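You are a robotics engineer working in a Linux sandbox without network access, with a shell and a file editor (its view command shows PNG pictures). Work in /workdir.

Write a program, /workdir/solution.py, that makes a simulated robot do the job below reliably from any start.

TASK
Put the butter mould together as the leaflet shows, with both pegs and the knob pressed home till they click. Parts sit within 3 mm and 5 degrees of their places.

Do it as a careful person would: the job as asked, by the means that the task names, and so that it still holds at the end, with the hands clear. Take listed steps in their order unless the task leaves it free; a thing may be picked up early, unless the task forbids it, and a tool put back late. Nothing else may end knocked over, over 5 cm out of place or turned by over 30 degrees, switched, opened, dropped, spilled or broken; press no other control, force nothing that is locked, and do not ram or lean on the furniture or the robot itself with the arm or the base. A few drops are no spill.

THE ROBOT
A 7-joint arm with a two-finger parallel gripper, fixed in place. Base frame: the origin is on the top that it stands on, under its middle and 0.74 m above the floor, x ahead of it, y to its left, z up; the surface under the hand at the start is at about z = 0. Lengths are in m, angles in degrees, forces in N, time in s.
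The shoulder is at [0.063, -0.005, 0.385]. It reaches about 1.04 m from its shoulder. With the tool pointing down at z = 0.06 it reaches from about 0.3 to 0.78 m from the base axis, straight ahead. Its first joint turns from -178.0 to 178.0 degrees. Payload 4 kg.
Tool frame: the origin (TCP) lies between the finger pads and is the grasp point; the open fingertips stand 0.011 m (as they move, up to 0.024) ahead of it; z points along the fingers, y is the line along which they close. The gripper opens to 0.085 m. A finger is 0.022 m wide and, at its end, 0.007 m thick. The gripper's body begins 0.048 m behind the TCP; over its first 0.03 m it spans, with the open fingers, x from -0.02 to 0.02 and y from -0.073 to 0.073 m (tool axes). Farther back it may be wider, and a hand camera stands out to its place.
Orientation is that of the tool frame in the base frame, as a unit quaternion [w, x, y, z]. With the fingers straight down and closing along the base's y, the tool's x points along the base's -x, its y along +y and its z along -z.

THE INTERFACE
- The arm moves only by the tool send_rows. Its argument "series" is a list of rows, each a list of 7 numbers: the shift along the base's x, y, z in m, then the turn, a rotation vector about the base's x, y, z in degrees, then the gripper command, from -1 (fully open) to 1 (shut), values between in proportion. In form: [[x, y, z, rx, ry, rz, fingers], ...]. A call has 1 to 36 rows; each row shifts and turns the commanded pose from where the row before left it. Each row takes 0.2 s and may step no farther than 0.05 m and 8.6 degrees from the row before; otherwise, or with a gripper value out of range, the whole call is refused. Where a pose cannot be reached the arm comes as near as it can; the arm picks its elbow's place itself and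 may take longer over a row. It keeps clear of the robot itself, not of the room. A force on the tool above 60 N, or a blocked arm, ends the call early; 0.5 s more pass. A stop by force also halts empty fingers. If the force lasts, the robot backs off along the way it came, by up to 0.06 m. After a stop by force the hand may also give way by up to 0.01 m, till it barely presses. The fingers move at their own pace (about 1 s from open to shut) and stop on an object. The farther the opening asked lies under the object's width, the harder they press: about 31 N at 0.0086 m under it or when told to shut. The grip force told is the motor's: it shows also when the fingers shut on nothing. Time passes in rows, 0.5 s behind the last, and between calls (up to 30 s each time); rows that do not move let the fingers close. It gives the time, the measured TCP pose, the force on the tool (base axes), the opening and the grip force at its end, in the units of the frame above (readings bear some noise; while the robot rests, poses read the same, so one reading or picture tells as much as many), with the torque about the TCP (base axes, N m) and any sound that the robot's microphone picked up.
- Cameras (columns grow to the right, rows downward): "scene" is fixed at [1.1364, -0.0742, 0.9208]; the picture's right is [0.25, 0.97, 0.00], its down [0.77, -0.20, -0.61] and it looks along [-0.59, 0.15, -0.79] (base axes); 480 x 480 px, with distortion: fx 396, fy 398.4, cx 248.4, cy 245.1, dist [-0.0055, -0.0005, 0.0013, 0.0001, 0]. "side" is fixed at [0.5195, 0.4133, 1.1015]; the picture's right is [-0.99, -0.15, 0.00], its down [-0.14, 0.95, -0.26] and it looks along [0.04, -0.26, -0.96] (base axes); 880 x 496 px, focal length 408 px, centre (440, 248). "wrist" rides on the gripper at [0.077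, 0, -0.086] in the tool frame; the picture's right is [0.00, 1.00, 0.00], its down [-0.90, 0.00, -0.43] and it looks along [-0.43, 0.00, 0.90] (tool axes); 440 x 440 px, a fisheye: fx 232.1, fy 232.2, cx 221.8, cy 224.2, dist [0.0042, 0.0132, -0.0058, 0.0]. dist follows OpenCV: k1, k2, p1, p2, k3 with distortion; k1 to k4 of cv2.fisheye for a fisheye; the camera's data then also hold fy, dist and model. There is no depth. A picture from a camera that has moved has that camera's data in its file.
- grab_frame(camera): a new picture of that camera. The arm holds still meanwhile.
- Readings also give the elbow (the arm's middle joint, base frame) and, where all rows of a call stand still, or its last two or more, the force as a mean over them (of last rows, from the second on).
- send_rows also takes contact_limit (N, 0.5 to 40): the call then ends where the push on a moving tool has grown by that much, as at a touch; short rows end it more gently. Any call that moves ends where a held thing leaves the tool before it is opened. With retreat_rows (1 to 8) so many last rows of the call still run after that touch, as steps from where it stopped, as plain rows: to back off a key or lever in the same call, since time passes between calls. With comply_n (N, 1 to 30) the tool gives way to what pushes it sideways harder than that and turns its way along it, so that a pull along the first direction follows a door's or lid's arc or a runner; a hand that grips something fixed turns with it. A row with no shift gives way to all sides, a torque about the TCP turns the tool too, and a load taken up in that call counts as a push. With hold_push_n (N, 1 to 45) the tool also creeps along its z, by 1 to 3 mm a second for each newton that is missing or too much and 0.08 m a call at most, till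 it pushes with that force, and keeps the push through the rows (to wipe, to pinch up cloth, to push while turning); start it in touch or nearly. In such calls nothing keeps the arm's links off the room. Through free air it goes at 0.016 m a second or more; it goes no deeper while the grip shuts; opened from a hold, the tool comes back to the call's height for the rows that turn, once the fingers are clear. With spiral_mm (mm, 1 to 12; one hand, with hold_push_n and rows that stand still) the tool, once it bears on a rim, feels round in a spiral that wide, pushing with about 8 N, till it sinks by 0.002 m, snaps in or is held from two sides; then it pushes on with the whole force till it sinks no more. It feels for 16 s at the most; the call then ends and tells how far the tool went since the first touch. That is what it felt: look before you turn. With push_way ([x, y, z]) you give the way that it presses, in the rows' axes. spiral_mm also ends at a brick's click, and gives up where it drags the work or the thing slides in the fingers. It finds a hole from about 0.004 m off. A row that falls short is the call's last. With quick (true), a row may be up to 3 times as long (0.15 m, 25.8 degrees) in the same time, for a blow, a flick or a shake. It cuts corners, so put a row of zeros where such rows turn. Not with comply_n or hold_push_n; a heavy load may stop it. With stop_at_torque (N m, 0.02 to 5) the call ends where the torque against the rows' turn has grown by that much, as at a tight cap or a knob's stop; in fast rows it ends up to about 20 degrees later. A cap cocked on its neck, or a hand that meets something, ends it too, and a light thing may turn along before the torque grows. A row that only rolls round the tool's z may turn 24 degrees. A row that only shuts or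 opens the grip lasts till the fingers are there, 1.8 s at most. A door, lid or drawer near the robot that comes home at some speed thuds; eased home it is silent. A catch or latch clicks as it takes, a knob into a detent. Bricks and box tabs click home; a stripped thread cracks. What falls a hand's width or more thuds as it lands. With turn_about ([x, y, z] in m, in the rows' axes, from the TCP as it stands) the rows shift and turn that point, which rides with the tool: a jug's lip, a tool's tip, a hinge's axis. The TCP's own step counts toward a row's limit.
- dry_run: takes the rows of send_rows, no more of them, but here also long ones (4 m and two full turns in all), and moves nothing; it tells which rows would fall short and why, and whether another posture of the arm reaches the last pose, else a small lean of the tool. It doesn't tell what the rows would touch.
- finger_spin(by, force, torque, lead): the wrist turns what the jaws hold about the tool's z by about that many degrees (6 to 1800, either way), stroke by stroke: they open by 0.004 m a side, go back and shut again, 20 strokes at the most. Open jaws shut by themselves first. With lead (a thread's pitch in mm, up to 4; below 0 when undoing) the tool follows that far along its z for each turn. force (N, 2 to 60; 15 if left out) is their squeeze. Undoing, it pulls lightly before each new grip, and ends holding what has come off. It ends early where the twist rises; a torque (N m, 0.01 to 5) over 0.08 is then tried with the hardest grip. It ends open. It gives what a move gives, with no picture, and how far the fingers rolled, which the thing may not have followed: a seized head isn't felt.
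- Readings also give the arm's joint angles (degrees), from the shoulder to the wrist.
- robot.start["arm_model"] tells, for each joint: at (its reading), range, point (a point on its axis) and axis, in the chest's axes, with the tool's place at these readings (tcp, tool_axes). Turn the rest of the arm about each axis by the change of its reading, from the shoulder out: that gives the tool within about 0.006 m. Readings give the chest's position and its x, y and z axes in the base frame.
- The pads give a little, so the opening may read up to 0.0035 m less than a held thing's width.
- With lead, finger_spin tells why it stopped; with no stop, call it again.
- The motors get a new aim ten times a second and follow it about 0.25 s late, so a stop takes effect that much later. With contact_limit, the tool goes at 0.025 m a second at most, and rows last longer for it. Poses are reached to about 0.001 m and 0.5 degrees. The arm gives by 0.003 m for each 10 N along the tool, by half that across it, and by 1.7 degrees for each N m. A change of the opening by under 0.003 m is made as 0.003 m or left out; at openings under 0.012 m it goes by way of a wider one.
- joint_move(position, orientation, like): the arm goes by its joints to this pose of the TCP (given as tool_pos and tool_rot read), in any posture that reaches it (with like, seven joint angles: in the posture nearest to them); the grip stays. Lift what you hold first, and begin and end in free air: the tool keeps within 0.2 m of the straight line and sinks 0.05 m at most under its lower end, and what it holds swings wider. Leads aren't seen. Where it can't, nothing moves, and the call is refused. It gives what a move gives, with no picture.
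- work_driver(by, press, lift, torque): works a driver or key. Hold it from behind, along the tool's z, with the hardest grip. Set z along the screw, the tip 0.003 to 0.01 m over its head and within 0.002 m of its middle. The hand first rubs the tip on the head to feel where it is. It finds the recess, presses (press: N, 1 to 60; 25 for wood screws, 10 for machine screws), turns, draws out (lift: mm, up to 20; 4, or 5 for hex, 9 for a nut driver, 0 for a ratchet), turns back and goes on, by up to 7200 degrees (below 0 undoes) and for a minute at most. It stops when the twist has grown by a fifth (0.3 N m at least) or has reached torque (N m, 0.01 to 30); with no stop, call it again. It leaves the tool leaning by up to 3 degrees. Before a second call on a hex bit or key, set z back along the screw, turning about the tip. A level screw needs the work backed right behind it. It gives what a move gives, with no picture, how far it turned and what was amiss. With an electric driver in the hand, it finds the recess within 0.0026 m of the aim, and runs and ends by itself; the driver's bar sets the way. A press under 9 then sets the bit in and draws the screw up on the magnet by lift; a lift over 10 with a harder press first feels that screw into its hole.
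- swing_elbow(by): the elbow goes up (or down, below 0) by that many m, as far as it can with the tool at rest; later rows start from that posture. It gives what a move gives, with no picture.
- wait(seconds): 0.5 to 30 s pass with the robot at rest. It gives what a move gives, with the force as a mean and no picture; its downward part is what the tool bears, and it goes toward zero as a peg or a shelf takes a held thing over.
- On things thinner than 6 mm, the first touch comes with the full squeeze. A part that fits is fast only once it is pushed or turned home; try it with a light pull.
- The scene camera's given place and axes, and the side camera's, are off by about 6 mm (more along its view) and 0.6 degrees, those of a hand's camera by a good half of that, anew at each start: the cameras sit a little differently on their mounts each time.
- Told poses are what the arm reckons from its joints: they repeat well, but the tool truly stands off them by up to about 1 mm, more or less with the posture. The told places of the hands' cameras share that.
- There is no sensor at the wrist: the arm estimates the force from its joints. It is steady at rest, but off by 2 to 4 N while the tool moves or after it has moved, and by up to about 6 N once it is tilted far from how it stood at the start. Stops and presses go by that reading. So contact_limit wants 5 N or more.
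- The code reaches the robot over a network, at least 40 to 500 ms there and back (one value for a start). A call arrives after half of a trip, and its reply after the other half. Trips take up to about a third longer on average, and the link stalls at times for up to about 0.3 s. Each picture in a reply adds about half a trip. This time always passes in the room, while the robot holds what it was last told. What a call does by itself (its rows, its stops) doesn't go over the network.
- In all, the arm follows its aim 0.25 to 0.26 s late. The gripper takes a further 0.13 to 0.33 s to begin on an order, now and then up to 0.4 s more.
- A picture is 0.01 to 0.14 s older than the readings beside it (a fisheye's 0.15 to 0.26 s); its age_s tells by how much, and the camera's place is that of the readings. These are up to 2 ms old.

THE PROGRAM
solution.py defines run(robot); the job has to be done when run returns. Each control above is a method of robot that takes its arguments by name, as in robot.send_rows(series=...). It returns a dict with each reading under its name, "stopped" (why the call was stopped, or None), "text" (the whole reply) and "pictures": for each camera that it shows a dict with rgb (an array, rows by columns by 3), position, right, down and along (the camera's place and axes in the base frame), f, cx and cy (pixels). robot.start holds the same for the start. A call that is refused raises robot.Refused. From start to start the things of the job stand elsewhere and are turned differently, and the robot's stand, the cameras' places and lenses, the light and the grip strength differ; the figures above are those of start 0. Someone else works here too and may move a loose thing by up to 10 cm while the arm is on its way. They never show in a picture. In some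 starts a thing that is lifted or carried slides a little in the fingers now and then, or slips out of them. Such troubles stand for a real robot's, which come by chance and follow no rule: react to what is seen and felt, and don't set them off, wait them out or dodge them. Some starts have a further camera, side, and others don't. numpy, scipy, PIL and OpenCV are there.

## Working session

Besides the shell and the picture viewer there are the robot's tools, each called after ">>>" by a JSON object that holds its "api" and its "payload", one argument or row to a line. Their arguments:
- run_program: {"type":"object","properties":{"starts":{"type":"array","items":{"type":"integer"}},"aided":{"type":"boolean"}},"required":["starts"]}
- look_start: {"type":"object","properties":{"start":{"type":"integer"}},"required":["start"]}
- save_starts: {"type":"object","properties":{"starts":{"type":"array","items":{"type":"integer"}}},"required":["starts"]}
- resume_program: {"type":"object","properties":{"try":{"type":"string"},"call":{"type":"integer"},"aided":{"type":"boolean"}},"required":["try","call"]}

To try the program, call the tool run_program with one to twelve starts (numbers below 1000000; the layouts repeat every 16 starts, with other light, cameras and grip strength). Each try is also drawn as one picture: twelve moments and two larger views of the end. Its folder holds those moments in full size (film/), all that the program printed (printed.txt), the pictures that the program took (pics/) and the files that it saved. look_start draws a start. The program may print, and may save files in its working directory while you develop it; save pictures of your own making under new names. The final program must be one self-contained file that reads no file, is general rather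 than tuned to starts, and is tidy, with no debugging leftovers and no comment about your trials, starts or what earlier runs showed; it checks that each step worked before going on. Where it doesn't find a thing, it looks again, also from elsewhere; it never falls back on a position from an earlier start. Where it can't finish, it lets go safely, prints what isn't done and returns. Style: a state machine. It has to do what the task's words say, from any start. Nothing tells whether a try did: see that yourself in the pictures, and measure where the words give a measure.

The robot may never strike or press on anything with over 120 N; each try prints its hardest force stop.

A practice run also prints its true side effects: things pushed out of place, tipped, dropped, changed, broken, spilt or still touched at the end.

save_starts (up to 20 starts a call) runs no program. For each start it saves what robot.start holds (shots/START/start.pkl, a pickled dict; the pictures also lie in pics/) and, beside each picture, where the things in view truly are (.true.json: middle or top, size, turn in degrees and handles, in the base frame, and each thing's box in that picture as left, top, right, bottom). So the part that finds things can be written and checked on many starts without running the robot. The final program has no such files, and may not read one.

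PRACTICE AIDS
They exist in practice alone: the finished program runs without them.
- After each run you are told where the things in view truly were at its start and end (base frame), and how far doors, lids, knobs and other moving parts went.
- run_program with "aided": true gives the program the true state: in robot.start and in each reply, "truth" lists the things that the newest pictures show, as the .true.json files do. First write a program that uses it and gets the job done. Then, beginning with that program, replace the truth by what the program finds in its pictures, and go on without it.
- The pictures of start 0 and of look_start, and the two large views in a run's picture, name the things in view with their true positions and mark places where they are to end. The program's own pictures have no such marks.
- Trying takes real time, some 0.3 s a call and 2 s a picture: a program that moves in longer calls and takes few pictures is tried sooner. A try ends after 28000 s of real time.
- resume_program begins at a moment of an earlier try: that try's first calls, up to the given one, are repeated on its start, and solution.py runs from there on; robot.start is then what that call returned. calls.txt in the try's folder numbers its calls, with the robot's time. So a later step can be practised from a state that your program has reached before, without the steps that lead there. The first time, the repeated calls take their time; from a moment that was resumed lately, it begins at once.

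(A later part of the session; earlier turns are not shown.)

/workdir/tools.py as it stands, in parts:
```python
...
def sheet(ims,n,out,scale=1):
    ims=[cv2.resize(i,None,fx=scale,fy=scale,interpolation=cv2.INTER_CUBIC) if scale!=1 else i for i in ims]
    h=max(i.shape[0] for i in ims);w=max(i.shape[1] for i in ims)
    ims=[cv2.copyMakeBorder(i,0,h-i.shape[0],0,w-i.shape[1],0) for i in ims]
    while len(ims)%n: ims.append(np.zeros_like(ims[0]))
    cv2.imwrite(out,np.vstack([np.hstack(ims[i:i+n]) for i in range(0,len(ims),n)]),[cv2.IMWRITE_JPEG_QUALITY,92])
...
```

View /workdir/v/a.jpg

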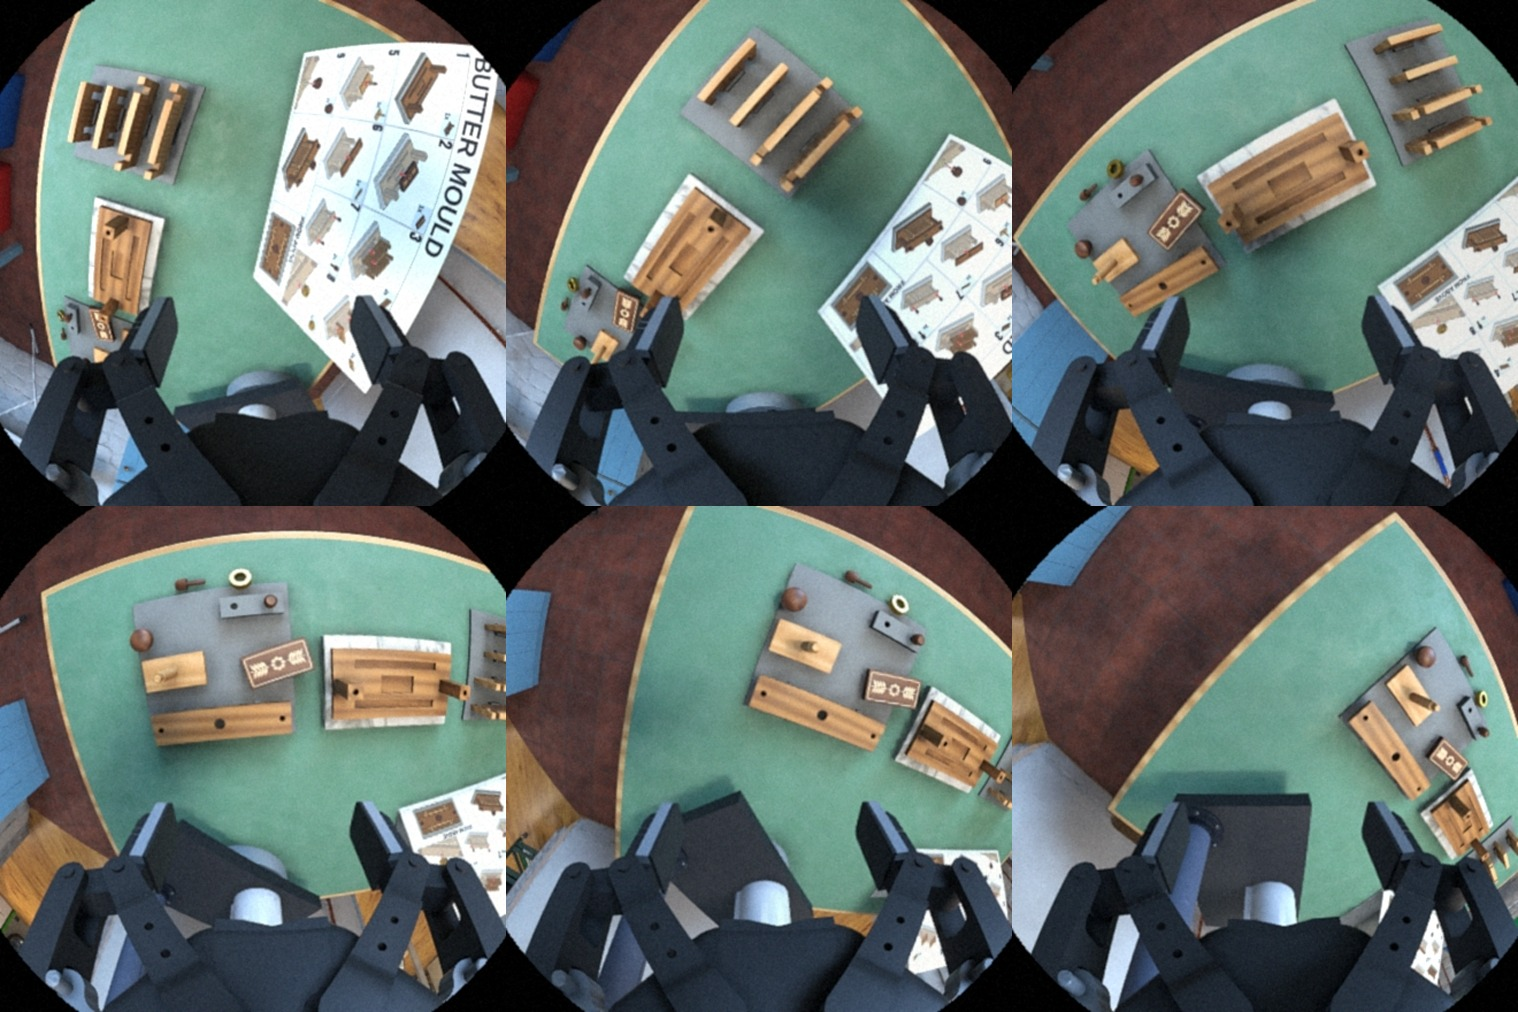

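>>> {"api": "run_program", "payload": {
  "starts": [17,18,19,20,21,22,23,24],
  "aided": true
}}

```text
start 17: the program ran to its end; ended at 21 s after 14 calls; force stops 0; side effects: none; picture: runs/011_start17/film.png
truly, at the start (base frame, m): butter mould base middle [0.524, 0.105, 0.045], turned 138.0 degrees; long side middle [0.684, -0.12, 0.04], turned 135.0 degrees; short end middle [0.761, -0.044, 0.037], turned 135.0 degrees; long side middle [0.722, -0.082, 0.04], turned 135.0 degrees; short end middle [0.799, -0.006, 0.037], turned 135.0 degrees; carved block middle [0.41, 0.296, 0.018], turned 147.0 degrees; plunger middle [0.267, 0.439, 0.05], turned -37.0 degrees; yoke middle [0.281, 0.26, 0.022], turned 135.0 degrees; stop collar middle [0.354, 0.378, 0.014], turned -114.0 degrees; yoke peg middle [0.443, 0.458, 0.009], turned -146.0 degrees; yoke peg middle [0.485, 0.347, 0.017], turned -2.0 degrees; plunger knob middle [0.362, 0.495, 0.015], turned -65.0 degrees; slotted board middle [0.741, -0.063, 0.009], turned 135.0 degrees
truly, at the end (base frame, m): butter mould base middle [0.524, 0.105, 0.045], turned 138.0 degrees; long side middle [0.684, -0.12, 0.04], turned 135.0 degrees; short end middle [0.761, -0.044, 0.037], turned 135.0 degrees; long side middle [0.722, -0.082, 0.04], turned 135.0 degrees; short end middle [0.799, -0.006, 0.037], turned 135.0 degrees; carved block middle [0.41, 0.296, 0.018], turned 147.0 degrees; plunger middle [0.267, 0.439, 0.05], turned -37.0 degrees; yoke middle [0.281, 0.26, 0.022], turned 135.0 degrees; stop collar middle [0.354, 0.378, 0.014], turned -114.0 degrees; yoke peg middle [0.443, 0.458, 0.009], turned -146.0 degrees; yoke peg middle [0.485, 0.347, 0.017], turned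 -2.0 degrees; plunger knob middle [0.362, 0.495, 0.015], turned -65.0 degrees; butter board middle [0.343, 0.322, 0.013], turned 135.0 degrees
True 9.2 [-25.2, 30.4, 0.0, 72.1, -0.2, 77.5, 0.4] [-25.  30.  -0.  72.  -0.  77.  -0.]
True 11.7 [-7.6, 37.9, -5.0, 66.6, 3.5, 76.0, -2.5] [-5. 37. -0. 67. -0. 75. -0.]
True 14.2 [6.4, 23.8, -12.4, 91.4, 5.7, 65.4, -4.9] [15. 23. -0. 92. -0. 65. -0.]
True 16.7 [21.9, 16.1, -22.8, 103.9, 7.0, 61.5, -7.4] [ 40.  14.  -0. 105.  -0.  61.  -0.]
True 18.8 [38.3, 14.9, -33.2, 106.9, 9.7, 61.0, -10.3] [ 65.  12.  -0. 108.  -0.  60.  -0.]
True 20.9 [55.9, 16.8, -42.9, 106.7, 12.9, 61.6, -13.7] [ 90.  12.  -0. 108.  -0.  60.  -0.]

start 18: the program ran to its end; ended at 28 s after 14 calls; force stops 0; side effects: none; picture: runs/011_start18/film.png
truly, at the start (base frame, m): butter mould base middle [0.516, 0.021, 0.045], turned 135.0 degrees; long side middle [0.697, -0.213, 0.04], turned 141.0 degrees; short end middle [0.765, -0.129, 0.037], turned 141.0 degrees; long side middle [0.731, -0.171, 0.04], turned 141.0 degrees; short end middle [0.798, -0.087, 0.037], turned 141.0 degrees; carved block middle [0.402, 0.199, 0.018], turned -127.0 degrees; plunger middle [0.158, 0.319, 0.044], turned 130.0 degrees; yoke middle [0.281, 0.189, 0.022], turned 135.0 degrees; stop collar middle [0.331, 0.24, 0.014], turned -78.0 degrees; yoke peg middle [0.434, 0.351, 0.011], turned 56.0 degrees; yoke peg middle [0.481, 0.27, 0.017], turned 140.0 degrees; plunger knob middle [0.314, 0.428, 0.015], turned 117.0 degrees; slotted board middle [0.748, -0.15, 0.009], turned 141.0 degrees
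truly, at the end (base frame, m): butter mould base middle [0.516, 0.021, 0.045], turned 135.0 degrees; long side middle [0.697, -0.213, 0.04], turned 141.0 degrees; short end middle [0.765, -0.129, 0.037], turned 141.0 degrees; long side middle [0.731, -0.171, 0.04], turned 141.0 degrees; short end middle [0.798, -0.087, 0.037], turned 141.0 degrees; carved block middle [0.402, 0.199, 0.018], turned -127.0 degrees; plunger middle [0.158, 0.319, 0.044], turned 130.0 degrees; yoke middle [0.281, 0.189, 0.022], turned 135.0 degrees; stop collar middle [0.331, 0.24, 0.014], turned -78.0 degrees; yoke peg middle [0.434, 0.351, 0.011], turned 56.0 degrees; yoke peg middle [0.481, 0.27, 0.017], turned 140.0 degrees; plunger knob middle [0.314, 0.428, 0.015], turned 117.0 degrees; butter board middle [0.343, 0.251, 0.013], turned 135.0 degrees
True 10.4 [-24.2, 30.6, 1.3, 71.9, -0.4, 77.7, 0.3] [-25.  30.  -0.  72.  -0.  77.  -0.]
True 14.0 [-7.4, 37.8, -4.3, 66.7, 2.7, 75.8, -1.5] [-5. 37. -0. 67. -0. 75. -0.]
True 17.4 [7.2, 23.6, -11.4, 91.6, 5.3, 65.2, -4.9] [15. 23. -0. 92. -0. 65. -0.]
True 20.7 [22.6, 15.8, -21.9, 104.1, 6.9, 61.2, -7.1] [ 40.  14.  -0. 105.  -0.  61.   0.]
True 23.6 [38.6, 14.7, -32.4, 107.1, 9.1, 60.8, -9.8] [ 65.  12.  -0. 108.  -0.  60.  -0.]
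True 26.9 [56.3, 16.6, -42.2, 106.8, 12.5, 61.5, -13.4] [ 90.  12.  -0. 108.  -0.  60.  -0.]

start 19: the program ran to its end; ended at 23 s after 14 calls; force stops 0; side effects: none; picture: runs/011_start19/film.png
truly, at the start (base frame, m): butter mould base middle [0.539, 0.126, 0.045], turned 129.0 degrees; long side middle [0.66, -0.124, 0.04], turned 135.0 degrees; short end middle [0.737, -0.048, 0.037], turned 135.0 degrees; long side middle [0.699, -0.086, 0.04], turned 135.0 degrees; short end middle [0.775, -0.01, 0.037], turned 135.0 degrees; carved block middle [0.387, 0.278, 0.018], turned 135.0 degrees; plunger middle [0.299, 0.366, 0.052], turned 135.0 degrees; yoke middle [0.281, 0.26, 0.022], turned 135.0 degrees; stop collar middle [0.364, 0.402, 0.014], turned -121.0 degrees; yoke peg middle [0.429, 0.306, 0.017], turned -77.0 degrees; yoke peg middle [0.503, 0.373, 0.009], turned 75.0 degrees; plunger knob middle [0.251, 0.491, 0.015], turned 77.0 degrees; slotted board middle [0.718, -0.067, 0.009], turned 135.0 degrees; leaflet middle [0.472, -0.326, 0.133], turned 135.0 degrees
truly, at the end (base frame, m): butter mould base middle [0.539, 0.126, 0.045], turned 129.0 degrees; long side middle [0.66, -0.124, 0.04], turned 135.0 degrees; short end middle [0.737, -0.048, 0.037], turned 135.0 degrees; long side middle [0.699, -0.086, 0.04], turned 135.0 degrees; short end middle [0.775, -0.01, 0.037], turned 135.0 degrees; carved block middle [0.387, 0.278, 0.018], turned 135.0 degrees; plunger middle [0.299, 0.366, 0.052], turned 135.0 degrees; yoke middle [0.281, 0.26, 0.022], turned 135.0 degrees; stop collar middle [0.364, 0.402, 0.014], turned -121.0 degrees; yoke peg middle [0.429, 0.306, 0.017], turned -77.0 degrees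; yoke peg middle [0.503, 0.373, 0.009], turned 75.0 degrees; plunger knob middle [0.251, 0.491, 0.015], turned 77.0 degrees; butter board middle [0.343, 0.322, 0.013], turned 135.0 degrees
True 10.5 [-24.7, 30.4, 0.6, 72.0, -0.1, 77.6, 0.2] [-25.  30.  -0.  72.  -0.  77.  -0.]
True 13.0 [-7.4, 37.8, -4.7, 66.8, 3.3, 75.6, -2.3] [-5. 37. -0. 67. -0. 75. -0.]
True 15.5 [6.5, 23.5, -12.1, 91.7, 5.4, 65.1, -4.8] [15. 23. -0. 92. -0. 65. -0.]
True 18.0 [22.2, 16.0, -22.6, 104.0, 7.1, 61.2, -7.3] [ 40.  14.  -0. 105.  -0.  61.  -0.]
True 20.3 [38.2, 14.9, -33.1, 107.0, 9.4, 60.7, -9.9] [ 65.  12.  -0. 108.  -0.  60.  -0.]
True 22.4 [56.1, 16.6, -42.7, 106.9, 12.9, 61.4, -13.8] [ 90.  12.  -0. 108.  -0.  60.  -0.]

start 20: the program ran to its end; ended at 27 s after 14 calls; force stops 0; side effects: none; picture: runs/011_start20/film.png
truly, at the start (base frame, m): butter mould base middle [0.468, 0.122, 0.045], turned -134.0 degrees; long side middle [0.651, -0.141, 0.04], turned 132.0 degrees; short end middle [0.731, -0.069, 0.037], turned 132.0 degrees; long side middle [0.691, -0.105, 0.04], turned 132.0 degrees; short end middle [0.771, -0.033, 0.037], turned 132.0 degrees; carved block middle [0.385, 0.255, 0.018], turned 130.0 degrees; plunger middle [0.264, 0.33, 0.052], turned 135.0 degrees; yoke middle [0.245, 0.224, 0.022], turned 135.0 degrees; stop collar middle [0.402, 0.397, 0.006], turned 128.0 degrees; yoke peg middle [0.474, 0.317, 0.009], turned 143.0 degrees; yoke peg middle [0.396, 0.318, 0.031], turned 135.0 degrees; plunger knob middle [0.206, 0.444, 0.015], turned 48.0 degrees; slotted board middle [0.711, -0.087, 0.009], turned 132.0 degrees
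truly, at the end (base frame, m): butter mould base middle [0.468, 0.122, 0.045], turned -134.0 degrees; long side middle [0.651, -0.141, 0.04], turned 132.0 degrees; short end middle [0.731, -0.069, 0.037], turned 132.0 degrees; long side middle [0.691, -0.105, 0.04], turned 132.0 degrees; short end middle [0.771, -0.033, 0.037], turned 132.0 degrees; carved block middle [0.385, 0.255, 0.018], turned 130.0 degrees; plunger middle [0.264, 0.33, 0.052], turned 135.0 degrees; yoke middle [0.245, 0.224, 0.022], turned 135.0 degrees; stop collar middle [0.402, 0.397, 0.006], turned 128.0 degrees; yoke peg middle [0.474, 0.317, 0.009], turned 143.0 degrees; yoke peg middle [0.396, 0.318, 0.031], turned 135.0 degrees; plunger knob middle [0.206, 0.444, 0.015], turned 48.0 degrees; butter board middle [0.308, 0.286, 0.013], turned 135.0 degrees
True 10.3 [-25.8, 30.5, -1.1, 72.0, 0.5, 77.5, 0.0] [-25.  30.  -0.  72.  -0.  77.  -0.]
True 13.5 [-8.4, 37.8, -6.2, 66.9, 3.8, 75.6, -2.7] [-5. 37. -0. 67. -0. 75. -0.]
True 16.8 [5.6, 23.9, -13.3, 91.4, 6.0, 65.5, -5.5] [15. 23. -0. 92. -0. 65. -0.]
True 20.0 [21.1, 15.9, -23.8, 104.2, 7.4, 61.0, -7.7] [ 40.  14.  -0. 105.  -0.  61.  -0.]
True 22.9 [37.2, 14.9, -34.2, 107.2, 9.6, 60.6, -10.3] [ 65.  12.  -0. 108.  -0.  60.  -0.]
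True 25.7 [55.3, 16.8, -43.6, 106.9, 13.3, 61.4, -14.1] [ 90.  12.  -0. 108.  -0.  60.  -0.]

start 21: the program ran to its end; ended at 25 s after 14 calls; force stops 0; side effects: none; picture: runs/011_start21/film.png
truly, at the start (base frame, m): butter mould base middle [0.553, 0.064, 0.045], turned 135.0 degrees; long side middle [0.713, -0.16, 0.04], turned 135.0 degrees; short end middle [0.789, -0.083, 0.037], turned 135.0 degrees; long side middle [0.751, -0.121, 0.04], turned 135.0 degrees; short end middle [0.827, -0.045, 0.037], turned 135.0 degrees; carved block middle [0.422, 0.243, 0.018], turned 135.0 degrees; plunger middle [0.334, 0.33, 0.052], turned 135.0 degrees; yoke middle [0.316, 0.224, 0.022], turned 135.0 degrees; stop collar middle [0.524, 0.345, 0.006], turned 180.0 degrees; yoke peg middle [0.502, 0.283, 0.031], turned 135.0 degrees; yoke peg middle [0.452, 0.416, 0.009], turned -95.0 degrees; plunger knob middle [0.3, 0.445, 0.015], turned 110.0 degrees; leaflet middle [0.411, -0.326, 0.133], turned 150.0 degrees; slotted board middle [0.77, -0.102, 0.009], turned 135.0 degrees
truly, at the end (base frame, m): butter mould base middle [0.553, 0.064, 0.045], turned 135.0 degrees; long side middle [0.713, -0.16, 0.04], turned 135.0 degrees; short end middle [0.789, -0.083, 0.037], turned 135.0 degrees; long side middle [0.751, -0.121, 0.04], turned 135.0 degrees; short end middle [0.827, -0.045, 0.037], turned 135.0 degrees; carved block middle [0.422, 0.243, 0.018], turned 135.0 degrees; plunger middle [0.334, 0.33, 0.052], turned 135.0 degrees; yoke middle [0.316, 0.224, 0.022], turned 135.0 degrees; stop collar middle [0.524, 0.345, 0.006], turned 180.0 degrees; yoke peg middle [0.502, 0.283, 0.031], turned 135.0 degrees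; yoke peg middle [0.452, 0.416, 0.009], turned -95.0 degrees; plunger knob middle [0.3, 0.445, 0.015], turned 110.0 degrees
True 10.1 [-24.3, 30.5, 1.8, 71.9, -1.0, 77.7, 0.7] [-25.  30.  -0.  72.  -0.  77.  -0.]
True 13.0 [-6.8, 37.8, -3.6, 66.6, 2.6, 75.8, -1.8] [-5. 37. -0. 67. -0. 75. -0.]
True 15.9 [7.2, 23.5, -10.9, 91.7, 4.9, 65.1, -4.3] [15. 23. -0. 92. -0. 65. -0.]
True 18.8 [22.8, 15.9, -21.5, 104.0, 6.5, 61.4, -6.7] [ 40.  14.  -0. 105.  -0.  61.  -0.]
True 21.3 [39.0, 14.7, -32.0, 107.0, 9.0, 60.9, -9.8] [ 65.  12.  -0. 108.  -0.  60.  -0.]
True 23.8 [55.6, 16.9, -43.5, 106.7, 13.4, 61.8, -14.3] [ 90.  12.  -0. 108.  -0.  60.  -0.]

start 22: the program ran to its end; ended at 24 s after 14 calls; force stops 0; side effects: none; picture: runs/011_start22/film.png
truly, at the start (base frame, m): butter mould base middle [0.536, 0.064, 0.045], turned 138.0 degrees; long side middle [0.7, -0.196, 0.04], turned 136.0 degrees; short end middle [0.776, -0.119, 0.037], turned 136.0 degrees; long side middle [0.738, -0.158, 0.04], turned 136.0 degrees; short end middle [0.813, -0.08, 0.037], turned 136.0 degrees; carved block middle [0.387, 0.207, 0.018], turned 135.0 degrees; plunger middle [0.299, 0.295, 0.052], turned 135.0 degrees; yoke middle [0.251, 0.238, 0.022], turned 138.0 degrees; stop collar middle [0.406, 0.378, 0.01], turned -23.0 degrees; yoke peg middle [0.404, 0.279, 0.017], turned 44.0 degrees; yoke peg middle [0.428, 0.319, 0.017], turned 96.0 degrees; plunger knob middle [0.215, 0.378, 0.015], turned -173.0 degrees; butter board middle [0.343, 0.251, 0.013], turned 135.0 degrees
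truly, at the end (base frame, m): butter mould base middle [0.536, 0.064, 0.045], turned 138.0 degrees; long side middle [0.7, -0.196, 0.04], turned 136.0 degrees; short end middle [0.776, -0.119, 0.037], turned 136.0 degrees; long side middle [0.738, -0.158, 0.04], turned 136.0 degrees; short end middle [0.813, -0.08, 0.037], turned 136.0 degrees; carved block middle [0.387, 0.207, 0.018], turned 135.0 degrees; plunger middle [0.299, 0.295, 0.052], turned 135.0 degrees; yoke middle [0.251, 0.238, 0.022], turned 138.0 degrees; stop collar middle [0.406, 0.378, 0.01], turned -23.0 degrees; yoke peg middle [0.404, 0.279, 0.017], turned 44.0 degrees; yoke peg middle [0.428, 0.319, 0.017], turned 96.0 degrees; plunger knob middle [0.215, 0.378, 0.015], turned -173.0 degrees; butter board middle [0.343, 0.251, 0.013], turned 135.0 degrees
True 8.3 [-24.7, 30.5, 1.0, 72.0, -0.6, 77.6, 0.8] [-25.  30.  -0.  72.  -0.  77.  -0.]
True 11.4 [-7.2, 37.6, -4.3, 67.0, 3.0, 75.6, -2.1] [-5. 37. -0. 67. -0. 75. -0.]
True 14.4 [7.0, 23.8, -11.5, 91.4, 5.3, 65.4, -4.9] [15. 23. -0. 92. -0. 65. -0.]
True 17.4 [22.5, 16.0, -22.0, 104.0, 6.9, 61.5, -7.0] [ 40.  14.  -0. 105.  -0.  61.  -0.]
True 20.1 [38.8, 14.9, -32.5, 106.9, 9.3, 61.0, -10.2] [ 65.  12.  -0. 108.  -0.  60.  -0.]
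True 22.7 [56.4, 16.6, -42.2, 106.8, 12.8, 61.6, -13.6] [ 90.  12.  -0. 108.  -0.  60.  -0.]

start 23: the program ran to its end; ended at 22 s after 14 calls; force stops 0; side effects: none; picture: runs/011_start23/film.png
truly, at the start (base frame, m): butter mould base middle [0.478, 0.156, 0.045], turned 134.0 degrees; long side middle [0.66, -0.092, 0.04], turned 123.0 degrees; short end middle [0.751, -0.034, 0.037], turned 123.0 degrees; long side middle [0.706, -0.063, 0.04], turned 123.0 degrees; short end middle [0.796, -0.004, 0.037], turned 123.0 degrees; carved block middle [0.332, 0.347, 0.018], turned -124.0 degrees; plunger middle [0.261, 0.566, 0.044], turned -159.0 degrees; yoke middle [0.245, 0.295, 0.022], turned 135.0 degrees; stop collar middle [0.26, 0.38, 0.014], turned -97.0 degrees; yoke peg middle [0.415, 0.442, 0.009], turned -38.0 degrees; yoke peg middle [0.421, 0.404, 0.017], turned 137.0 degrees; plunger knob middle [0.221, 0.431, 0.023], turned -173.0 degrees; butter board middle [0.308, 0.357, 0.013], turned 135.0 degrees
truly, at the end (base frame, m): butter mould base middle [0.478, 0.156, 0.045], turned 134.0 degrees; long side middle [0.66, -0.092, 0.04], turned 123.0 degrees; short end middle [0.751, -0.034, 0.037], turned 123.0 degrees; long side middle [0.706, -0.063, 0.04], turned 123.0 degrees; short end middle [0.796, -0.004, 0.037], turned 123.0 degrees; carved block middle [0.332, 0.347, 0.018], turned -124.0 degrees; plunger middle [0.261, 0.566, 0.044], turned -159.0 degrees; yoke middle [0.245, 0.295, 0.022], turned 135.0 degrees; stop collar middle [0.26, 0.38, 0.014], turned -97.0 degrees; yoke peg middle [0.415, 0.442, 0.009], turned -38.0 degrees; yoke peg middle [0.421, 0.404, 0.017], turned 137.0 degrees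; plunger knob middle [0.221, 0.431, 0.023], turned -173.0 degrees; butter board middle [0.308, 0.357, 0.013], turned 135.0 degrees
True 8.8 [-24.7, 30.5, 0.8, 72.1, -0.4, 77.6, 0.7] [-25.  30.  -0.  72.  -0.  77.  -0.]
True 11.5 [-7.4, 37.6, -4.6, 67.2, 3.0, 75.2, -1.9] [-5. 37. -0. 67. -0. 75. -0.]
True 14.2 [7.0, 23.6, -11.7, 91.6, 5.5, 65.1, -5.2] [15. 23. -0. 92. -0. 65. -0.]
True 16.8 [22.4, 15.9, -22.2, 104.1, 7.1, 61.1, -7.2] [ 40.  14.  -0. 105.  -0.  61.  -0.]
True 19.1 [38.6, 14.9, -32.7, 107.0, 9.4, 60.9, -10.3] [ 65.  12.  -0. 108.  -0.  60.  -0.]
True 21.3 [56.3, 16.5, -42.4, 106.9, 12.8, 61.4, -13.9] [ 90.  12.  -0. 108.  -0.  60.  -0.]

start 24: the program ran to its end; ended at 24 s after 14 calls; force stops 0; side effects: none; picture: runs/011_start24/film.png
truly, at the start (base frame, m): butter mould base middle [0.532, 0.04, 0.045], turned 133.0 degrees; long side middle [0.694, -0.206, 0.04], turned 131.0 degrees; short end middle [0.776, -0.135, 0.037], turned 131.0 degrees; long side middle [0.735, -0.17, 0.04], turned 131.0 degrees; short end middle [0.817, -0.099, 0.037], turned 131.0 degrees; carved block middle [0.415, 0.199, 0.018], turned 130.0 degrees; plunger middle [0.299, 0.295, 0.052], turned 135.0 degrees; yoke middle [0.281, 0.189, 0.022], turned 135.0 degrees; stop collar middle [0.423, 0.365, 0.006], turned 66.0 degrees; yoke peg middle [0.453, 0.315, 0.011], turned 13.0 degrees; yoke peg middle [0.588, 0.294, 0.009], turned 180.0 degrees; plunger knob middle [0.34, 0.415, 0.023], turned 124.0 degrees; butter board middle [0.343, 0.251, 0.013], turned 135.0 degrees
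truly, at the end (base frame, m): butter mould base middle [0.532, 0.04, 0.045], turned 133.0 degrees; long side middle [0.694, -0.206, 0.04], turned 131.0 degrees; short end middle [0.776, -0.135, 0.037], turned 131.0 degrees; long side middle [0.735, -0.17, 0.04], turned 131.0 degrees; short end middle [0.817, -0.099, 0.037], turned 131.0 degrees; carved block middle [0.415, 0.199, 0.018], turned 130.0 degrees; plunger middle [0.299, 0.295, 0.052], turned 135.0 degrees; yoke middle [0.281, 0.189, 0.022], turned 135.0 degrees; stop collar middle [0.423, 0.365, 0.006], turned 66.0 degrees; yoke peg middle [0.453, 0.315, 0.011], turned 13.0 degrees; yoke peg middle [0.588, 0.294, 0.009], turned 180.0 degrees; plunger knob middle [0.34, 0.415, 0.023], turned 124.0 degrees; butter board middle [0.343, 0.251, 0.013], turned 135.0 degrees
True 9.7 [-24.4, 30.5, 1.5, 72.1, -0.9, 77.6, 1.1] [-25.  30.  -0.  72.  -0.  77.  -0.]
True 12.7 [-7.0, 37.8, -3.8, 66.7, 2.6, 75.8, -1.5] [-5. 37. -0. 67. -0. 75. -0.]
True 15.5 [7.4, 23.5, -10.9, 91.8, 5.1, 65.1, -4.9] [15. 23. -0. 92. -0. 65. -0.]
True 18.4 [23.1, 16.0, -21.5, 104.0, 6.9, 61.4, -7.4] [ 40.  14.  -0. 105.   0.  61.   0.]
True 20.9 [38.9, 14.7, -32.2, 107.1, 9.1, 60.7, -9.7] [ 65.  12.  -0. 108.  -0.  60.  -0.]
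True 23.3 [55.1, 17.0, -44.1, 106.8, 13.6, 61.7, -14.4] [ 90.  12.  -0. 108.  -0.  60.  -0.]
```

>>> {"api": "run_program", "payload": {
  "starts": [25,26,27,28,29,30,31],
  "aided": true
}}

```text
start 25: the program ran to its end; ended at 22 s after 14 calls; force stops 0; side effects: none; picture: runs/012_start25/film.png
truly, at the start (base frame, m): butter mould base middle [0.516, -0.05, 0.045], turned 135.0 degrees; long side middle [0.702, -0.269, 0.04], turned 128.0 degrees; short end middle [0.787, -0.202, 0.037], turned 128.0 degrees; long side middle [0.745, -0.235, 0.04], turned 128.0 degrees; short end middle [0.829, -0.169, 0.037], turned 128.0 degrees; carved block middle [0.38, 0.16, 0.018], turned 175.0 degrees; plunger middle [0.263, 0.358, 0.044], turned 139.0 degrees; yoke middle [0.281, 0.118, 0.022], turned 135.0 degrees; stop collar middle [0.455, 0.242, 0.013], turned 146.0 degrees; yoke peg middle [0.509, 0.183, 0.012], turned 14.0 degrees; yoke peg middle [0.409, 0.342, 0.009], turned -93.0 degrees; plunger knob middle [0.386, 0.369, 0.015], turned -150.0 degrees; butter board middle [0.343, 0.18, 0.013], turned 135.0 degrees
truly, at the end (base frame, m): butter mould base middle [0.516, -0.05, 0.045], turned 135.0 degrees; long side middle [0.702, -0.269, 0.04], turned 128.0 degrees; short end middle [0.787, -0.202, 0.037], turned 128.0 degrees; long side middle [0.745, -0.235, 0.04], turned 128.0 degrees; short end middle [0.829, -0.169, 0.037], turned 128.0 degrees; carved block middle [0.38, 0.16, 0.018], turned 175.0 degrees; plunger middle [0.263, 0.358, 0.044], turned 139.0 degrees; yoke middle [0.281, 0.118, 0.022], turned 135.0 degrees; stop collar middle [0.455, 0.242, 0.013], turned 146.0 degrees; yoke peg middle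 [0.509, 0.183, 0.012], turned 14.0 degrees; yoke peg middle [0.409, 0.342, 0.009], turned -93.0 degrees; plunger knob middle [0.386, 0.369, 0.015], turned -150.0 degrees
True 9.9 [-25.1, 30.4, 0.1, 72.1, 0.0, 77.5, 0.1] [-25.  30.  -0.  72.  -0.  77.  -0.]
True 12.3 [-7.6, 37.8, -5.1, 66.7, 3.5, 75.8, -2.6] [-5. 37. -0. 67. -0. 75. -0.]
True 14.8 [6.3, 23.8, -12.4, 91.4, 5.6, 65.5, -5.2] [15. 23. -0. 92. -0. 65. -0.]
True 17.3 [22.0, 16.0, -22.9, 104.0, 7.3, 61.4, -7.4] [ 40.  14.  -0. 105.  -0.  61.  -0.]
True 19.4 [38.1, 14.8, -33.3, 107.0, 9.6, 60.9, -10.4] [ 65.  12.  -0. 108.  -0.  60.   0.]
True 21.6 [55.6, 16.7, -43.0, 106.9, 12.7, 61.4, -13.6] [ 90.  12.  -0. 108.  -0.  60.  -0.]

start 26: the program ran to its end; ended at 23 s after 14 calls; force stops 0; side effects: none; picture: runs/012_start26/film.png
truly, at the start (base frame, m): butter mould base middle [0.522, 0.037, 0.045], turned 129.0 degrees; long side middle [0.691, -0.18, 0.04], turned 128.0 degrees; short end middle [0.777, -0.114, 0.037], turned 128.0 degrees; long side middle [0.734, -0.147, 0.04], turned 128.0 degrees; short end middle [0.819, -0.08, 0.037], turned 128.0 degrees; carved block middle [0.387, 0.207, 0.018], turned 135.0 degrees; plunger middle [0.255, 0.409, 0.044], turned 26.0 degrees; yoke middle [0.281, 0.189, 0.022], turned 135.0 degrees; stop collar middle [0.388, 0.356, 0.014], turned 47.0 degrees; yoke peg middle [0.575, 0.311, 0.009], turned 21.0 degrees; yoke peg middle [0.402, 0.288, 0.017], turned 57.0 degrees; plunger knob middle [0.305, 0.301, 0.023], turned -28.0 degrees; slotted board middle [0.755, -0.13, 0.009], turned 128.0 degrees
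truly, at the end (base frame, m): butter mould base middle [0.522, 0.037, 0.045], turned 129.0 degrees; long side middle [0.691, -0.18, 0.04], turned 128.0 degrees; short end middle [0.777, -0.114, 0.037], turned 128.0 degrees; long side middle [0.734, -0.147, 0.04], turned 128.0 degrees; short end middle [0.819, -0.08, 0.037], turned 128.0 degrees; carved block middle [0.387, 0.207, 0.018], turned 135.0 degrees; plunger middle [0.255, 0.409, 0.044], turned 26.0 degrees; yoke middle [0.281, 0.189, 0.022], turned 135.0 degrees; stop collar middle [0.388, 0.356, 0.014], turned 47.0 degrees; yoke peg middle [0.575, 0.311, 0.009], turned 21.0 degrees; yoke peg middle [0.402, 0.288, 0.017], turned 57.0 degrees; plunger knob middle [0.305, 0.301, 0.023], turned -28.0 degrees; butter board middle [0.343, 0.251, 0.013], turned 135.0 degrees
True 9.9 [-23.8, 30.5, 2.3, 72.0, -1.2, 77.6, 0.9] [-25.  30.  -0.  72.  -0.  77.  -0.]
True 12.5 [-7.6, 37.8, -4.8, 66.7, 3.1, 75.8, -2.2] [-5. 37. -0. 67. -0. 75. -0.]
True 15.1 [6.6, 23.5, -12.0, 91.8, 5.4, 65.0, -5.1] [15. 23. -0. 92. -0. 65. -0.]
True 17.8 [22.2, 16.1, -22.5, 103.9, 7.1, 61.6, -7.3] [ 40.  14.  -0. 105.  -0.  61.  -0.]
True 19.9 [38.1, 14.8, -33.0, 107.2, 9.2, 60.6, -9.9] [ 65.  12.  -0. 108.  -0.  60.  -0.]
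True 22.1 [56.2, 16.8, -42.6, 106.7, 13.1, 61.6, -13.9] [ 90.  12.  -0. 108.  -0.  60.  -0.]

start 27: the program ran to its end; ended at 22 s after 14 calls; force stops 0; side effects: none; picture: runs/012_start27/film.png
truly, at the start (base frame, m): butter mould base middle [0.482, 0.149, 0.045], turned 140.0 degrees; long side middle [0.676, -0.094, 0.04], turned 140.0 degrees; short end middle [0.745, -0.012, 0.037], turned 140.0 degrees; long side middle [0.71, -0.053, 0.04], turned 140.0 degrees; short end middle [0.78, 0.03, 0.037], turned 140.0 degrees; carved block middle [0.349, 0.319, 0.018], turned 134.0 degrees; plunger middle [0.182, 0.483, 0.044], turned -134.0 degrees; yoke middle [0.243, 0.303, 0.022], turned 134.0 degrees; stop collar middle [0.348, 0.405, 0.014], turned 32.0 degrees; yoke peg middle [0.429, 0.358, 0.031], turned 134.0 degrees; yoke peg middle [0.51, 0.421, 0.009], turned 22.0 degrees; plunger knob middle [0.333, 0.468, 0.023], turned -125.0 degrees; butter board middle [0.306, 0.364, 0.013], turned 134.0 degrees; slotted board middle [0.728, -0.032, 0.009], turned 140.0 degrees; leaflet middle [0.389, -0.256, 0.133], turned 139.0 degrees
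truly, at the end (base frame, m): butter mould base middle [0.482, 0.149, 0.045], turned 140.0 degrees; long side middle [0.676, -0.094, 0.04], turned 140.0 degrees; short end middle [0.745, -0.012, 0.037], turned 140.0 degrees; long side middle [0.71, -0.053, 0.04], turned 140.0 degrees; short end middle [0.78, 0.03, 0.037], turned 140.0 degrees; carved block middle [0.349, 0.319, 0.018], turned 134.0 degrees; plunger middle [0.182, 0.483, 0.044], turned -134.0 degrees; yoke middle [0.243, 0.303, 0.022], turned 134.0 degrees; stop collar middle [0.348, 0.405, 0.014], turned 32.0 degrees; yoke peg middle [0.429, 0.358, 0.031], turned 134.0 degrees; yoke peg middle [0.51, 0.421, 0.009], turned 22.0 degrees; plunger knob middle [0.333, 0.468, 0.023], turned -125.0 degrees; butter board middle [0.306, 0.364, 0.013], turned 134.0 degrees
True 9.9 [-24.7, 30.5, 0.9, 71.9, -0.6, 77.7, 0.7] [-25.  30.  -0.  72.  -0.  77.  -0.]
True 12.4 [-7.5, 37.7, -4.5, 66.9, 2.8, 75.5, -1.7] [-5. 37. -0. 67. -0. 75. -0.]
True 14.9 [6.7, 23.7, -11.7, 91.6, 5.1, 65.3, -4.7] [15. 23. -0. 92. -0. 65. -0.]
True 17.3 [22.5, 16.0, -22.1, 104.1, 7.0, 61.2, -7.3] [ 40.  14.  -0. 105.  -0.  61.  -0.]
True 19.4 [38.5, 14.8, -32.7, 107.1, 9.3, 60.8, -9.8] [ 65.  12.  -0. 108.  -0.  60.  -0.]
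True 21.6 [56.3, 16.5, -42.3, 106.9, 12.8, 61.3, -13.9] [ 90.  12.  -0. 108.  -0.  60.  -0.]

start 28: the program ran to its end; ended at 25 s after 14 calls; force stops 0; side effects: none; picture: runs/012_start28/film.png
truly, at the start (base frame, m): butter mould base middle [0.481, 0.127, 0.045], turned 135.0 degrees; long side middle [0.65, -0.09, 0.04], turned 128.0 degrees; short end middle [0.735, -0.023, 0.037], turned 128.0 degrees; long side middle [0.693, -0.057, 0.04], turned 128.0 degrees; short end middle [0.778, 0.01, 0.037], turned 128.0 degrees; carved block middle [0.378, 0.306, 0.018], turned 165.0 degrees; plunger middle [0.252, 0.562, 0.044], turned -158.0 degrees; yoke middle [0.245, 0.295, 0.022], turned 135.0 degrees; stop collar middle [0.374, 0.489, 0.006], turned 41.0 degrees; yoke peg middle [0.447, 0.394, 0.017], turned 18.0 degrees; yoke peg middle [0.406, 0.435, 0.011], turned -32.0 degrees; plunger knob middle [0.093, 0.393, 0.015], turned -80.0 degrees; butter board middle [0.308, 0.357, 0.013], turned 135.0 degrees
truly, at the end (base frame, m): butter mould base middle [0.481, 0.127, 0.045], turned 135.0 degrees; long side middle [0.65, -0.09, 0.04], turned 128.0 degrees; short end middle [0.735, -0.023, 0.037], turned 128.0 degrees; long side middle [0.693, -0.057, 0.04], turned 128.0 degrees; short end middle [0.778, 0.01, 0.037], turned 128.0 degrees; carved block middle [0.378, 0.306, 0.018], turned 165.0 degrees; plunger middle [0.252, 0.562, 0.044], turned -158.0 degrees; yoke middle [0.245, 0.295, 0.022], turned 135.0 degrees; stop collar middle [0.374, 0.489, 0.006], turned 41.0 degrees; yoke peg middle [0.447, 0.394, 0.017], turned 18.0 degrees; yoke peg middle [0.406, 0.435, 0.011], turned -32.0 degrees; plunger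 knob middle [0.093, 0.393, 0.015], turned -80.0 degrees; butter board middle [0.308, 0.357, 0.013], turned 135.0 degrees
True 7.7 [-24.4, 30.5, 1.4, 72.0, -0.8, 77.5, 1.0] [-25.  30.  -0.  72.  -0.  77.   0.]
True 11.0 [-7.1, 37.8, -3.9, 66.8, 2.6, 75.6, -1.6] [-5. 37. -0. 67. -0. 75. -0.]
True 14.4 [7.3, 23.5, -11.1, 91.7, 5.1, 65.1, -4.6] [15. 23. -0. 92. -0. 65. -0.]
True 17.7 [22.9, 15.9, -21.6, 104.1, 6.9, 61.2, -7.1] [ 40.  14.  -0. 105.  -0.  61.  -0.]
True 20.8 [38.5, 14.5, -32.2, 107.4, 8.8, 60.4, -9.4] [ 65.  12.  -0. 108.  -0.  60.  -0.]
True 23.7 [55.5, 17.0, -43.6, 106.7, 13.5, 61.8, -14.3] [ 90.  12.  -0. 108.  -0.  60.  -0.]

start 29: the program ran to its end; ended at 23 s after 14 calls; force stops 0; side effects: none; picture: runs/012_start29/film.png
truly, at the start (base frame, m): butter mould base middle [0.428, 0.168, 0.045], turned 135.0 degrees; long side middle [0.587, -0.105, 0.04], turned 141.0 degrees; short end middle [0.654, -0.02, 0.037], turned 141.0 degrees; long side middle [0.62, -0.063, 0.04], turned 141.0 degrees; short end middle [0.688, 0.022, 0.037], turned 141.0 degrees; carved block middle [0.281, 0.313, 0.018], turned 135.0 degrees; plunger middle [0.193, 0.401, 0.052], turned 135.0 degrees; yoke middle [0.175, 0.295, 0.022], turned 135.0 degrees; stop collar middle [0.322, 0.473, 0.006], turned -142.0 degrees; yoke peg middle [0.296, 0.392, 0.017], turned 69.0 degrees; yoke peg middle [0.35, 0.4, 0.017], turned 139.0 degrees; plunger knob middle [0.155, 0.536, 0.015], turned -146.0 degrees; slotted board middle [0.637, -0.041, 0.009], turned 141.0 degrees
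truly, at the end (base frame, m): butter mould base middle [0.428, 0.168, 0.045], turned 135.0 degrees; long side middle [0.587, -0.105, 0.04], turned 141.0 degrees; short end middle [0.654, -0.02, 0.037], turned 141.0 degrees; long side middle [0.62, -0.063, 0.04], turned 141.0 degrees; short end middle [0.688, 0.022, 0.037], turned 141.0 degrees; carved block middle [0.281, 0.313, 0.018], turned 135.0 degrees; plunger middle [0.193, 0.401, 0.052], turned 135.0 degrees; yoke middle [0.175, 0.295, 0.022], turned 135.0 degrees; stop collar middle [0.322, 0.473, 0.006], turned -142.0 degrees; yoke peg middle [0.296, 0.392, 0.017], turned 69.0 degrees; yoke peg middle [0.35, 0.4, 0.017], turned 139.0 degrees; plunger knob middle [0.155, 0.536, 0.015], turned -146.0 degrees; butter board middle [0.237, 0.357, 0.013], turned 135.0 degrees
True 10.0 [-25.5, 30.4, -0.7, 72.2, 0.4, 77.4, -0.2] [-25.  30.  -0.  72.  -0.  77.  -0.]
True 12.7 [-8.2, 37.7, -6.0, 67.0, 3.8, 75.5, -2.4] [-5. 37. -0. 67. -0. 75. -0.]
True 15.4 [5.9, 23.6, -13.2, 91.8, 6.1, 65.1, -5.4] [15. 23. -0. 92. -0. 65. -0.]
True 18.1 [21.2, 16.3, -23.6, 103.8, 7.3, 61.6, -7.4] [ 40.  14.  -0. 105.  -0.  61.  -0.]
True 20.6 [37.5, 14.9, -34.0, 107.0, 9.8, 60.9, -10.5] [ 65.  12.  -0. 108.  -0.  60.  -0.]
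True 22.9 [55.5, 16.8, -43.4, 106.8, 13.2, 61.6, -14.3] [ 90.  12.  -0. 108.  -0.  60.  -0.]

start 30: the program ran to its end; ended at 25 s after 14 calls; force stops 0; side effects: none; picture: runs/012_start30/film.png
truly, at the start (base frame, m): butter mould base middle [0.441, 0.099, 0.045], turned 53.0 degrees; long side middle [0.698, -0.118, 0.04], turned 128.0 degrees; short end middle [0.783, -0.052, 0.037], turned 128.0 degrees; long side middle [0.741, -0.085, 0.04], turned 128.0 degrees; short end middle [0.826, -0.018, 0.037], turned 128.0 degrees; carved block middle [0.387, 0.278, 0.018], turned 135.0 degrees; plunger middle [0.245, 0.416, 0.05], turned -40.0 degrees; yoke middle [0.281, 0.26, 0.022], turned 135.0 degrees; stop collar middle [0.516, 0.339, 0.01], turned -124.0 degrees; yoke peg middle [0.422, 0.449, 0.009], turned -25.0 degrees; yoke peg middle [0.425, 0.422, 0.011], turned 98.0 degrees; plunger knob middle [0.314, 0.524, 0.015], turned 6.0 degrees; butter board middle [0.343, 0.322, 0.013], turned 135.0 degrees
truly, at the end (base frame, m): butter mould base middle [0.441, 0.099, 0.045], turned 53.0 degrees; long side middle [0.698, -0.118, 0.04], turned 128.0 degrees; short end middle [0.783, -0.052, 0.037], turned 128.0 degrees; long side middle [0.741, -0.085, 0.04], turned 128.0 degrees; short end middle [0.826, -0.018, 0.037], turned 128.0 degrees; carved block middle [0.387, 0.278, 0.018], turned 135.0 degrees; plunger middle [0.245, 0.416, 0.05], turned -40.0 degrees; yoke middle [0.281, 0.26, 0.022], turned 135.0 degrees; stop collar middle [0.516, 0.339, 0.01], turned -124.0 degrees; yoke peg middle [0.422, 0.449, 0.009], turned -25.0 degrees; yoke peg middle [0.425, 0.422, 0.011], turned 98.0 degrees; plunger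 knob middle [0.314, 0.524, 0.015], turned 6.0 degrees; butter board middle [0.343, 0.322, 0.013], turned 135.0 degrees
True 9.8 [-24.6, 30.4, 0.9, 72.1, -0.4, 77.5, 0.4] [-25.  30.  -0.  72.  -0.  77.  -0.]
True 12.7 [-7.4, 37.7, -4.5, 66.9, 2.9, 75.5, -2.0] [-5. 37. -0. 67. -0. 75. -0.]
True 15.7 [6.6, 23.7, -11.8, 91.3, 5.2, 65.5, -4.4] [15. 23. -0. 92. -0. 65. -0.]
True 18.6 [22.3, 16.0, -22.2, 103.9, 6.8, 61.5, -6.9] [ 40.  14.  -0. 105.   0.  61.   0.]
True 21.2 [38.2, 14.8, -32.7, 107.0, 8.9, 60.8, -9.4] [ 65.  12.  -0. 108.  -0.  60.  -0.]
True 23.9 [56.3, 16.5, -42.3, 106.9, 12.7, 61.3, -13.6] [ 90.  12.  -0. 108.  -0.  60.  -0.]

start 31: the program ran to its end; ended at 23 s after 14 calls; force stops 0; side effects: none; picture: runs/012_start31/film.png
truly, at the start (base frame, m): butter mould base middle [0.42, 0.132, 0.045], turned -134.0 degrees; long side middle [0.599, -0.165, 0.04], turned 140.0 degrees; short end middle [0.668, -0.082, 0.037], turned 140.0 degrees; long side middle [0.634, -0.124, 0.04], turned 140.0 degrees; short end middle [0.703, -0.041, 0.037], turned 140.0 degrees; carved block middle [0.287, 0.238, 0.018], turned 133.0 degrees; plunger middle [0.156, 0.468, 0.044], turned 29.0 degrees; yoke middle [0.18, 0.223, 0.022], turned 133.0 degrees; stop collar middle [0.336, 0.356, 0.014], turned 41.0 degrees; yoke peg middle [0.218, 0.291, 0.017], turned 132.0 degrees; yoke peg middle [0.258, 0.332, 0.017], turned 20.0 degrees; plunger knob middle [0.239, 0.479, 0.018], turned 41.0 degrees; butter board middle [0.244, 0.283, 0.013], turned 133.0 degrees
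truly, at the end (base frame, m): butter mould base middle [0.42, 0.132, 0.045], turned -134.0 degrees; long side middle [0.599, -0.165, 0.04], turned 140.0 degrees; short end middle [0.668, -0.082, 0.037], turned 140.0 degrees; long side middle [0.634, -0.124, 0.04], turned 140.0 degrees; short end middle [0.703, -0.041, 0.037], turned 140.0 degrees; carved block middle [0.287, 0.238, 0.018], turned 133.0 degrees; plunger middle [0.156, 0.468, 0.044], turned 29.0 degrees; yoke middle [0.18, 0.223, 0.022], turned 133.0 degrees; stop collar middle [0.336, 0.356, 0.014], turned 41.0 degrees; yoke peg middle [0.218, 0.291, 0.017], turned 132.0 degrees; yoke peg middle [0.258, 0.332, 0.017], turned 20.0 degrees; plunger knob middle [0.239, 0.479, 0.018], turned 41.0 degrees; butter board middle [0.244, 0.283, 0.013], turned 133.0 degrees
True 9.0 [-24.8, 30.3, 0.7, 72.2, -0.4, 77.3, 0.6] [-25.  30.  -0.  72.  -0.  77.  -0.]
True 11.8 [-7.4, 37.8, -4.6, 66.7, 3.0, 75.9, -1.9] [-5. 37. -0. 67. -0. 75. -0.]
True 14.6 [6.7, 23.7, -11.8, 91.6, 5.4, 65.3, -4.6] [15. 23. -0. 92. -0. 65. -0.]
True 17.4 [22.4, 15.9, -22.2, 104.0, 7.1, 61.3, -7.5] [ 40.  14.  -0. 105.  -0.  61.  -0.]
True 19.8 [38.5, 14.7, -32.8, 107.2, 9.3, 60.7, -10.0] [ 65.  12.  -0. 108.  -0.  60.  -0.]
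True 22.2 [56.2, 16.5, -42.5, 106.9, 12.9, 61.3, -13.5] [ 90.  12.  -0. 108.  -0.  60.  -0.]
```

```bash
cd /workdir; cat > dev.py <<'EOF'
import pickle,glob,re,numpy as np
def surveys():
    out={}
    for f in sorted(glob.glob('/workdir/runs/01[012]_start*/survey.pkl')):
        n=int(re.search(r'start(\d+)',f).group(1)); s,o=pickle.load(open(f,'rb'))
        tr=[]
        for t in [s['truth']]+[x[4] for x in o]:
            for th in (t['things'] if isinstance(t,dict) else t or []):
                if not any(u['name']==th['name'] and np.linalg.norm(np.array(u['centre'])-th['centre'])<.005 for u in tr): tr.append(th)
        out[n%16]=(s,o,tr)
    return out
EOF
python -c "
import dev,tools
S=dev.surveys()
tools.sheet([tools.bgr(S[k][1][3][1])[10:250,20:420] for k in range(16)],4,'v/a.jpg')
print([len(S[k][2]) for k in range(16)])
for k in range(16): print(k,[(t['centre'],t['yaw']) for t in S[k][2] if t['name']=='leaflet'], 'side' in S[k][0]['pictures'])
"
```

```text
[15, 15, 15, 15, 15, 15, 15, 15, 15, 15, 15, 15, 15, 15, 15, 15]
0 [([0.479, -0.338, 0.133], 143.0)] True
1 [([0.444, -0.339, 0.133], 145.0)] True
2 [([0.43, -0.398, 0.133], 134.0)] True
3 [([0.472, -0.326, 0.133], 135.0)] True
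4 [([0.395, -0.366, 0.133], 142.0)] True
5 [([0.411, -0.326, 0.133], 150.0)] True
6 [([0.41, -0.376, 0.133], 139.0)] True
7 [([0.412, -0.283, 0.133], 136.0)] True
8 [([0.441, -0.356, 0.133], 137.0)] True
9 [([0.445, -0.445, 0.133], 142.0)] True
10 [([0.408, -0.383, 0.133], 130.0)] True
11 [([0.389, -0.256, 0.133], 139.0)] True
12 [([0.355, -0.259, 0.133], 148.0)] True
13 [([0.294, -0.257, 0.133], 124.0)] True
14 [([0.418, -0.334, 0.133], 145.0)] True
15 [([0.346, -0.375, 0.133], 124.0)] True
```

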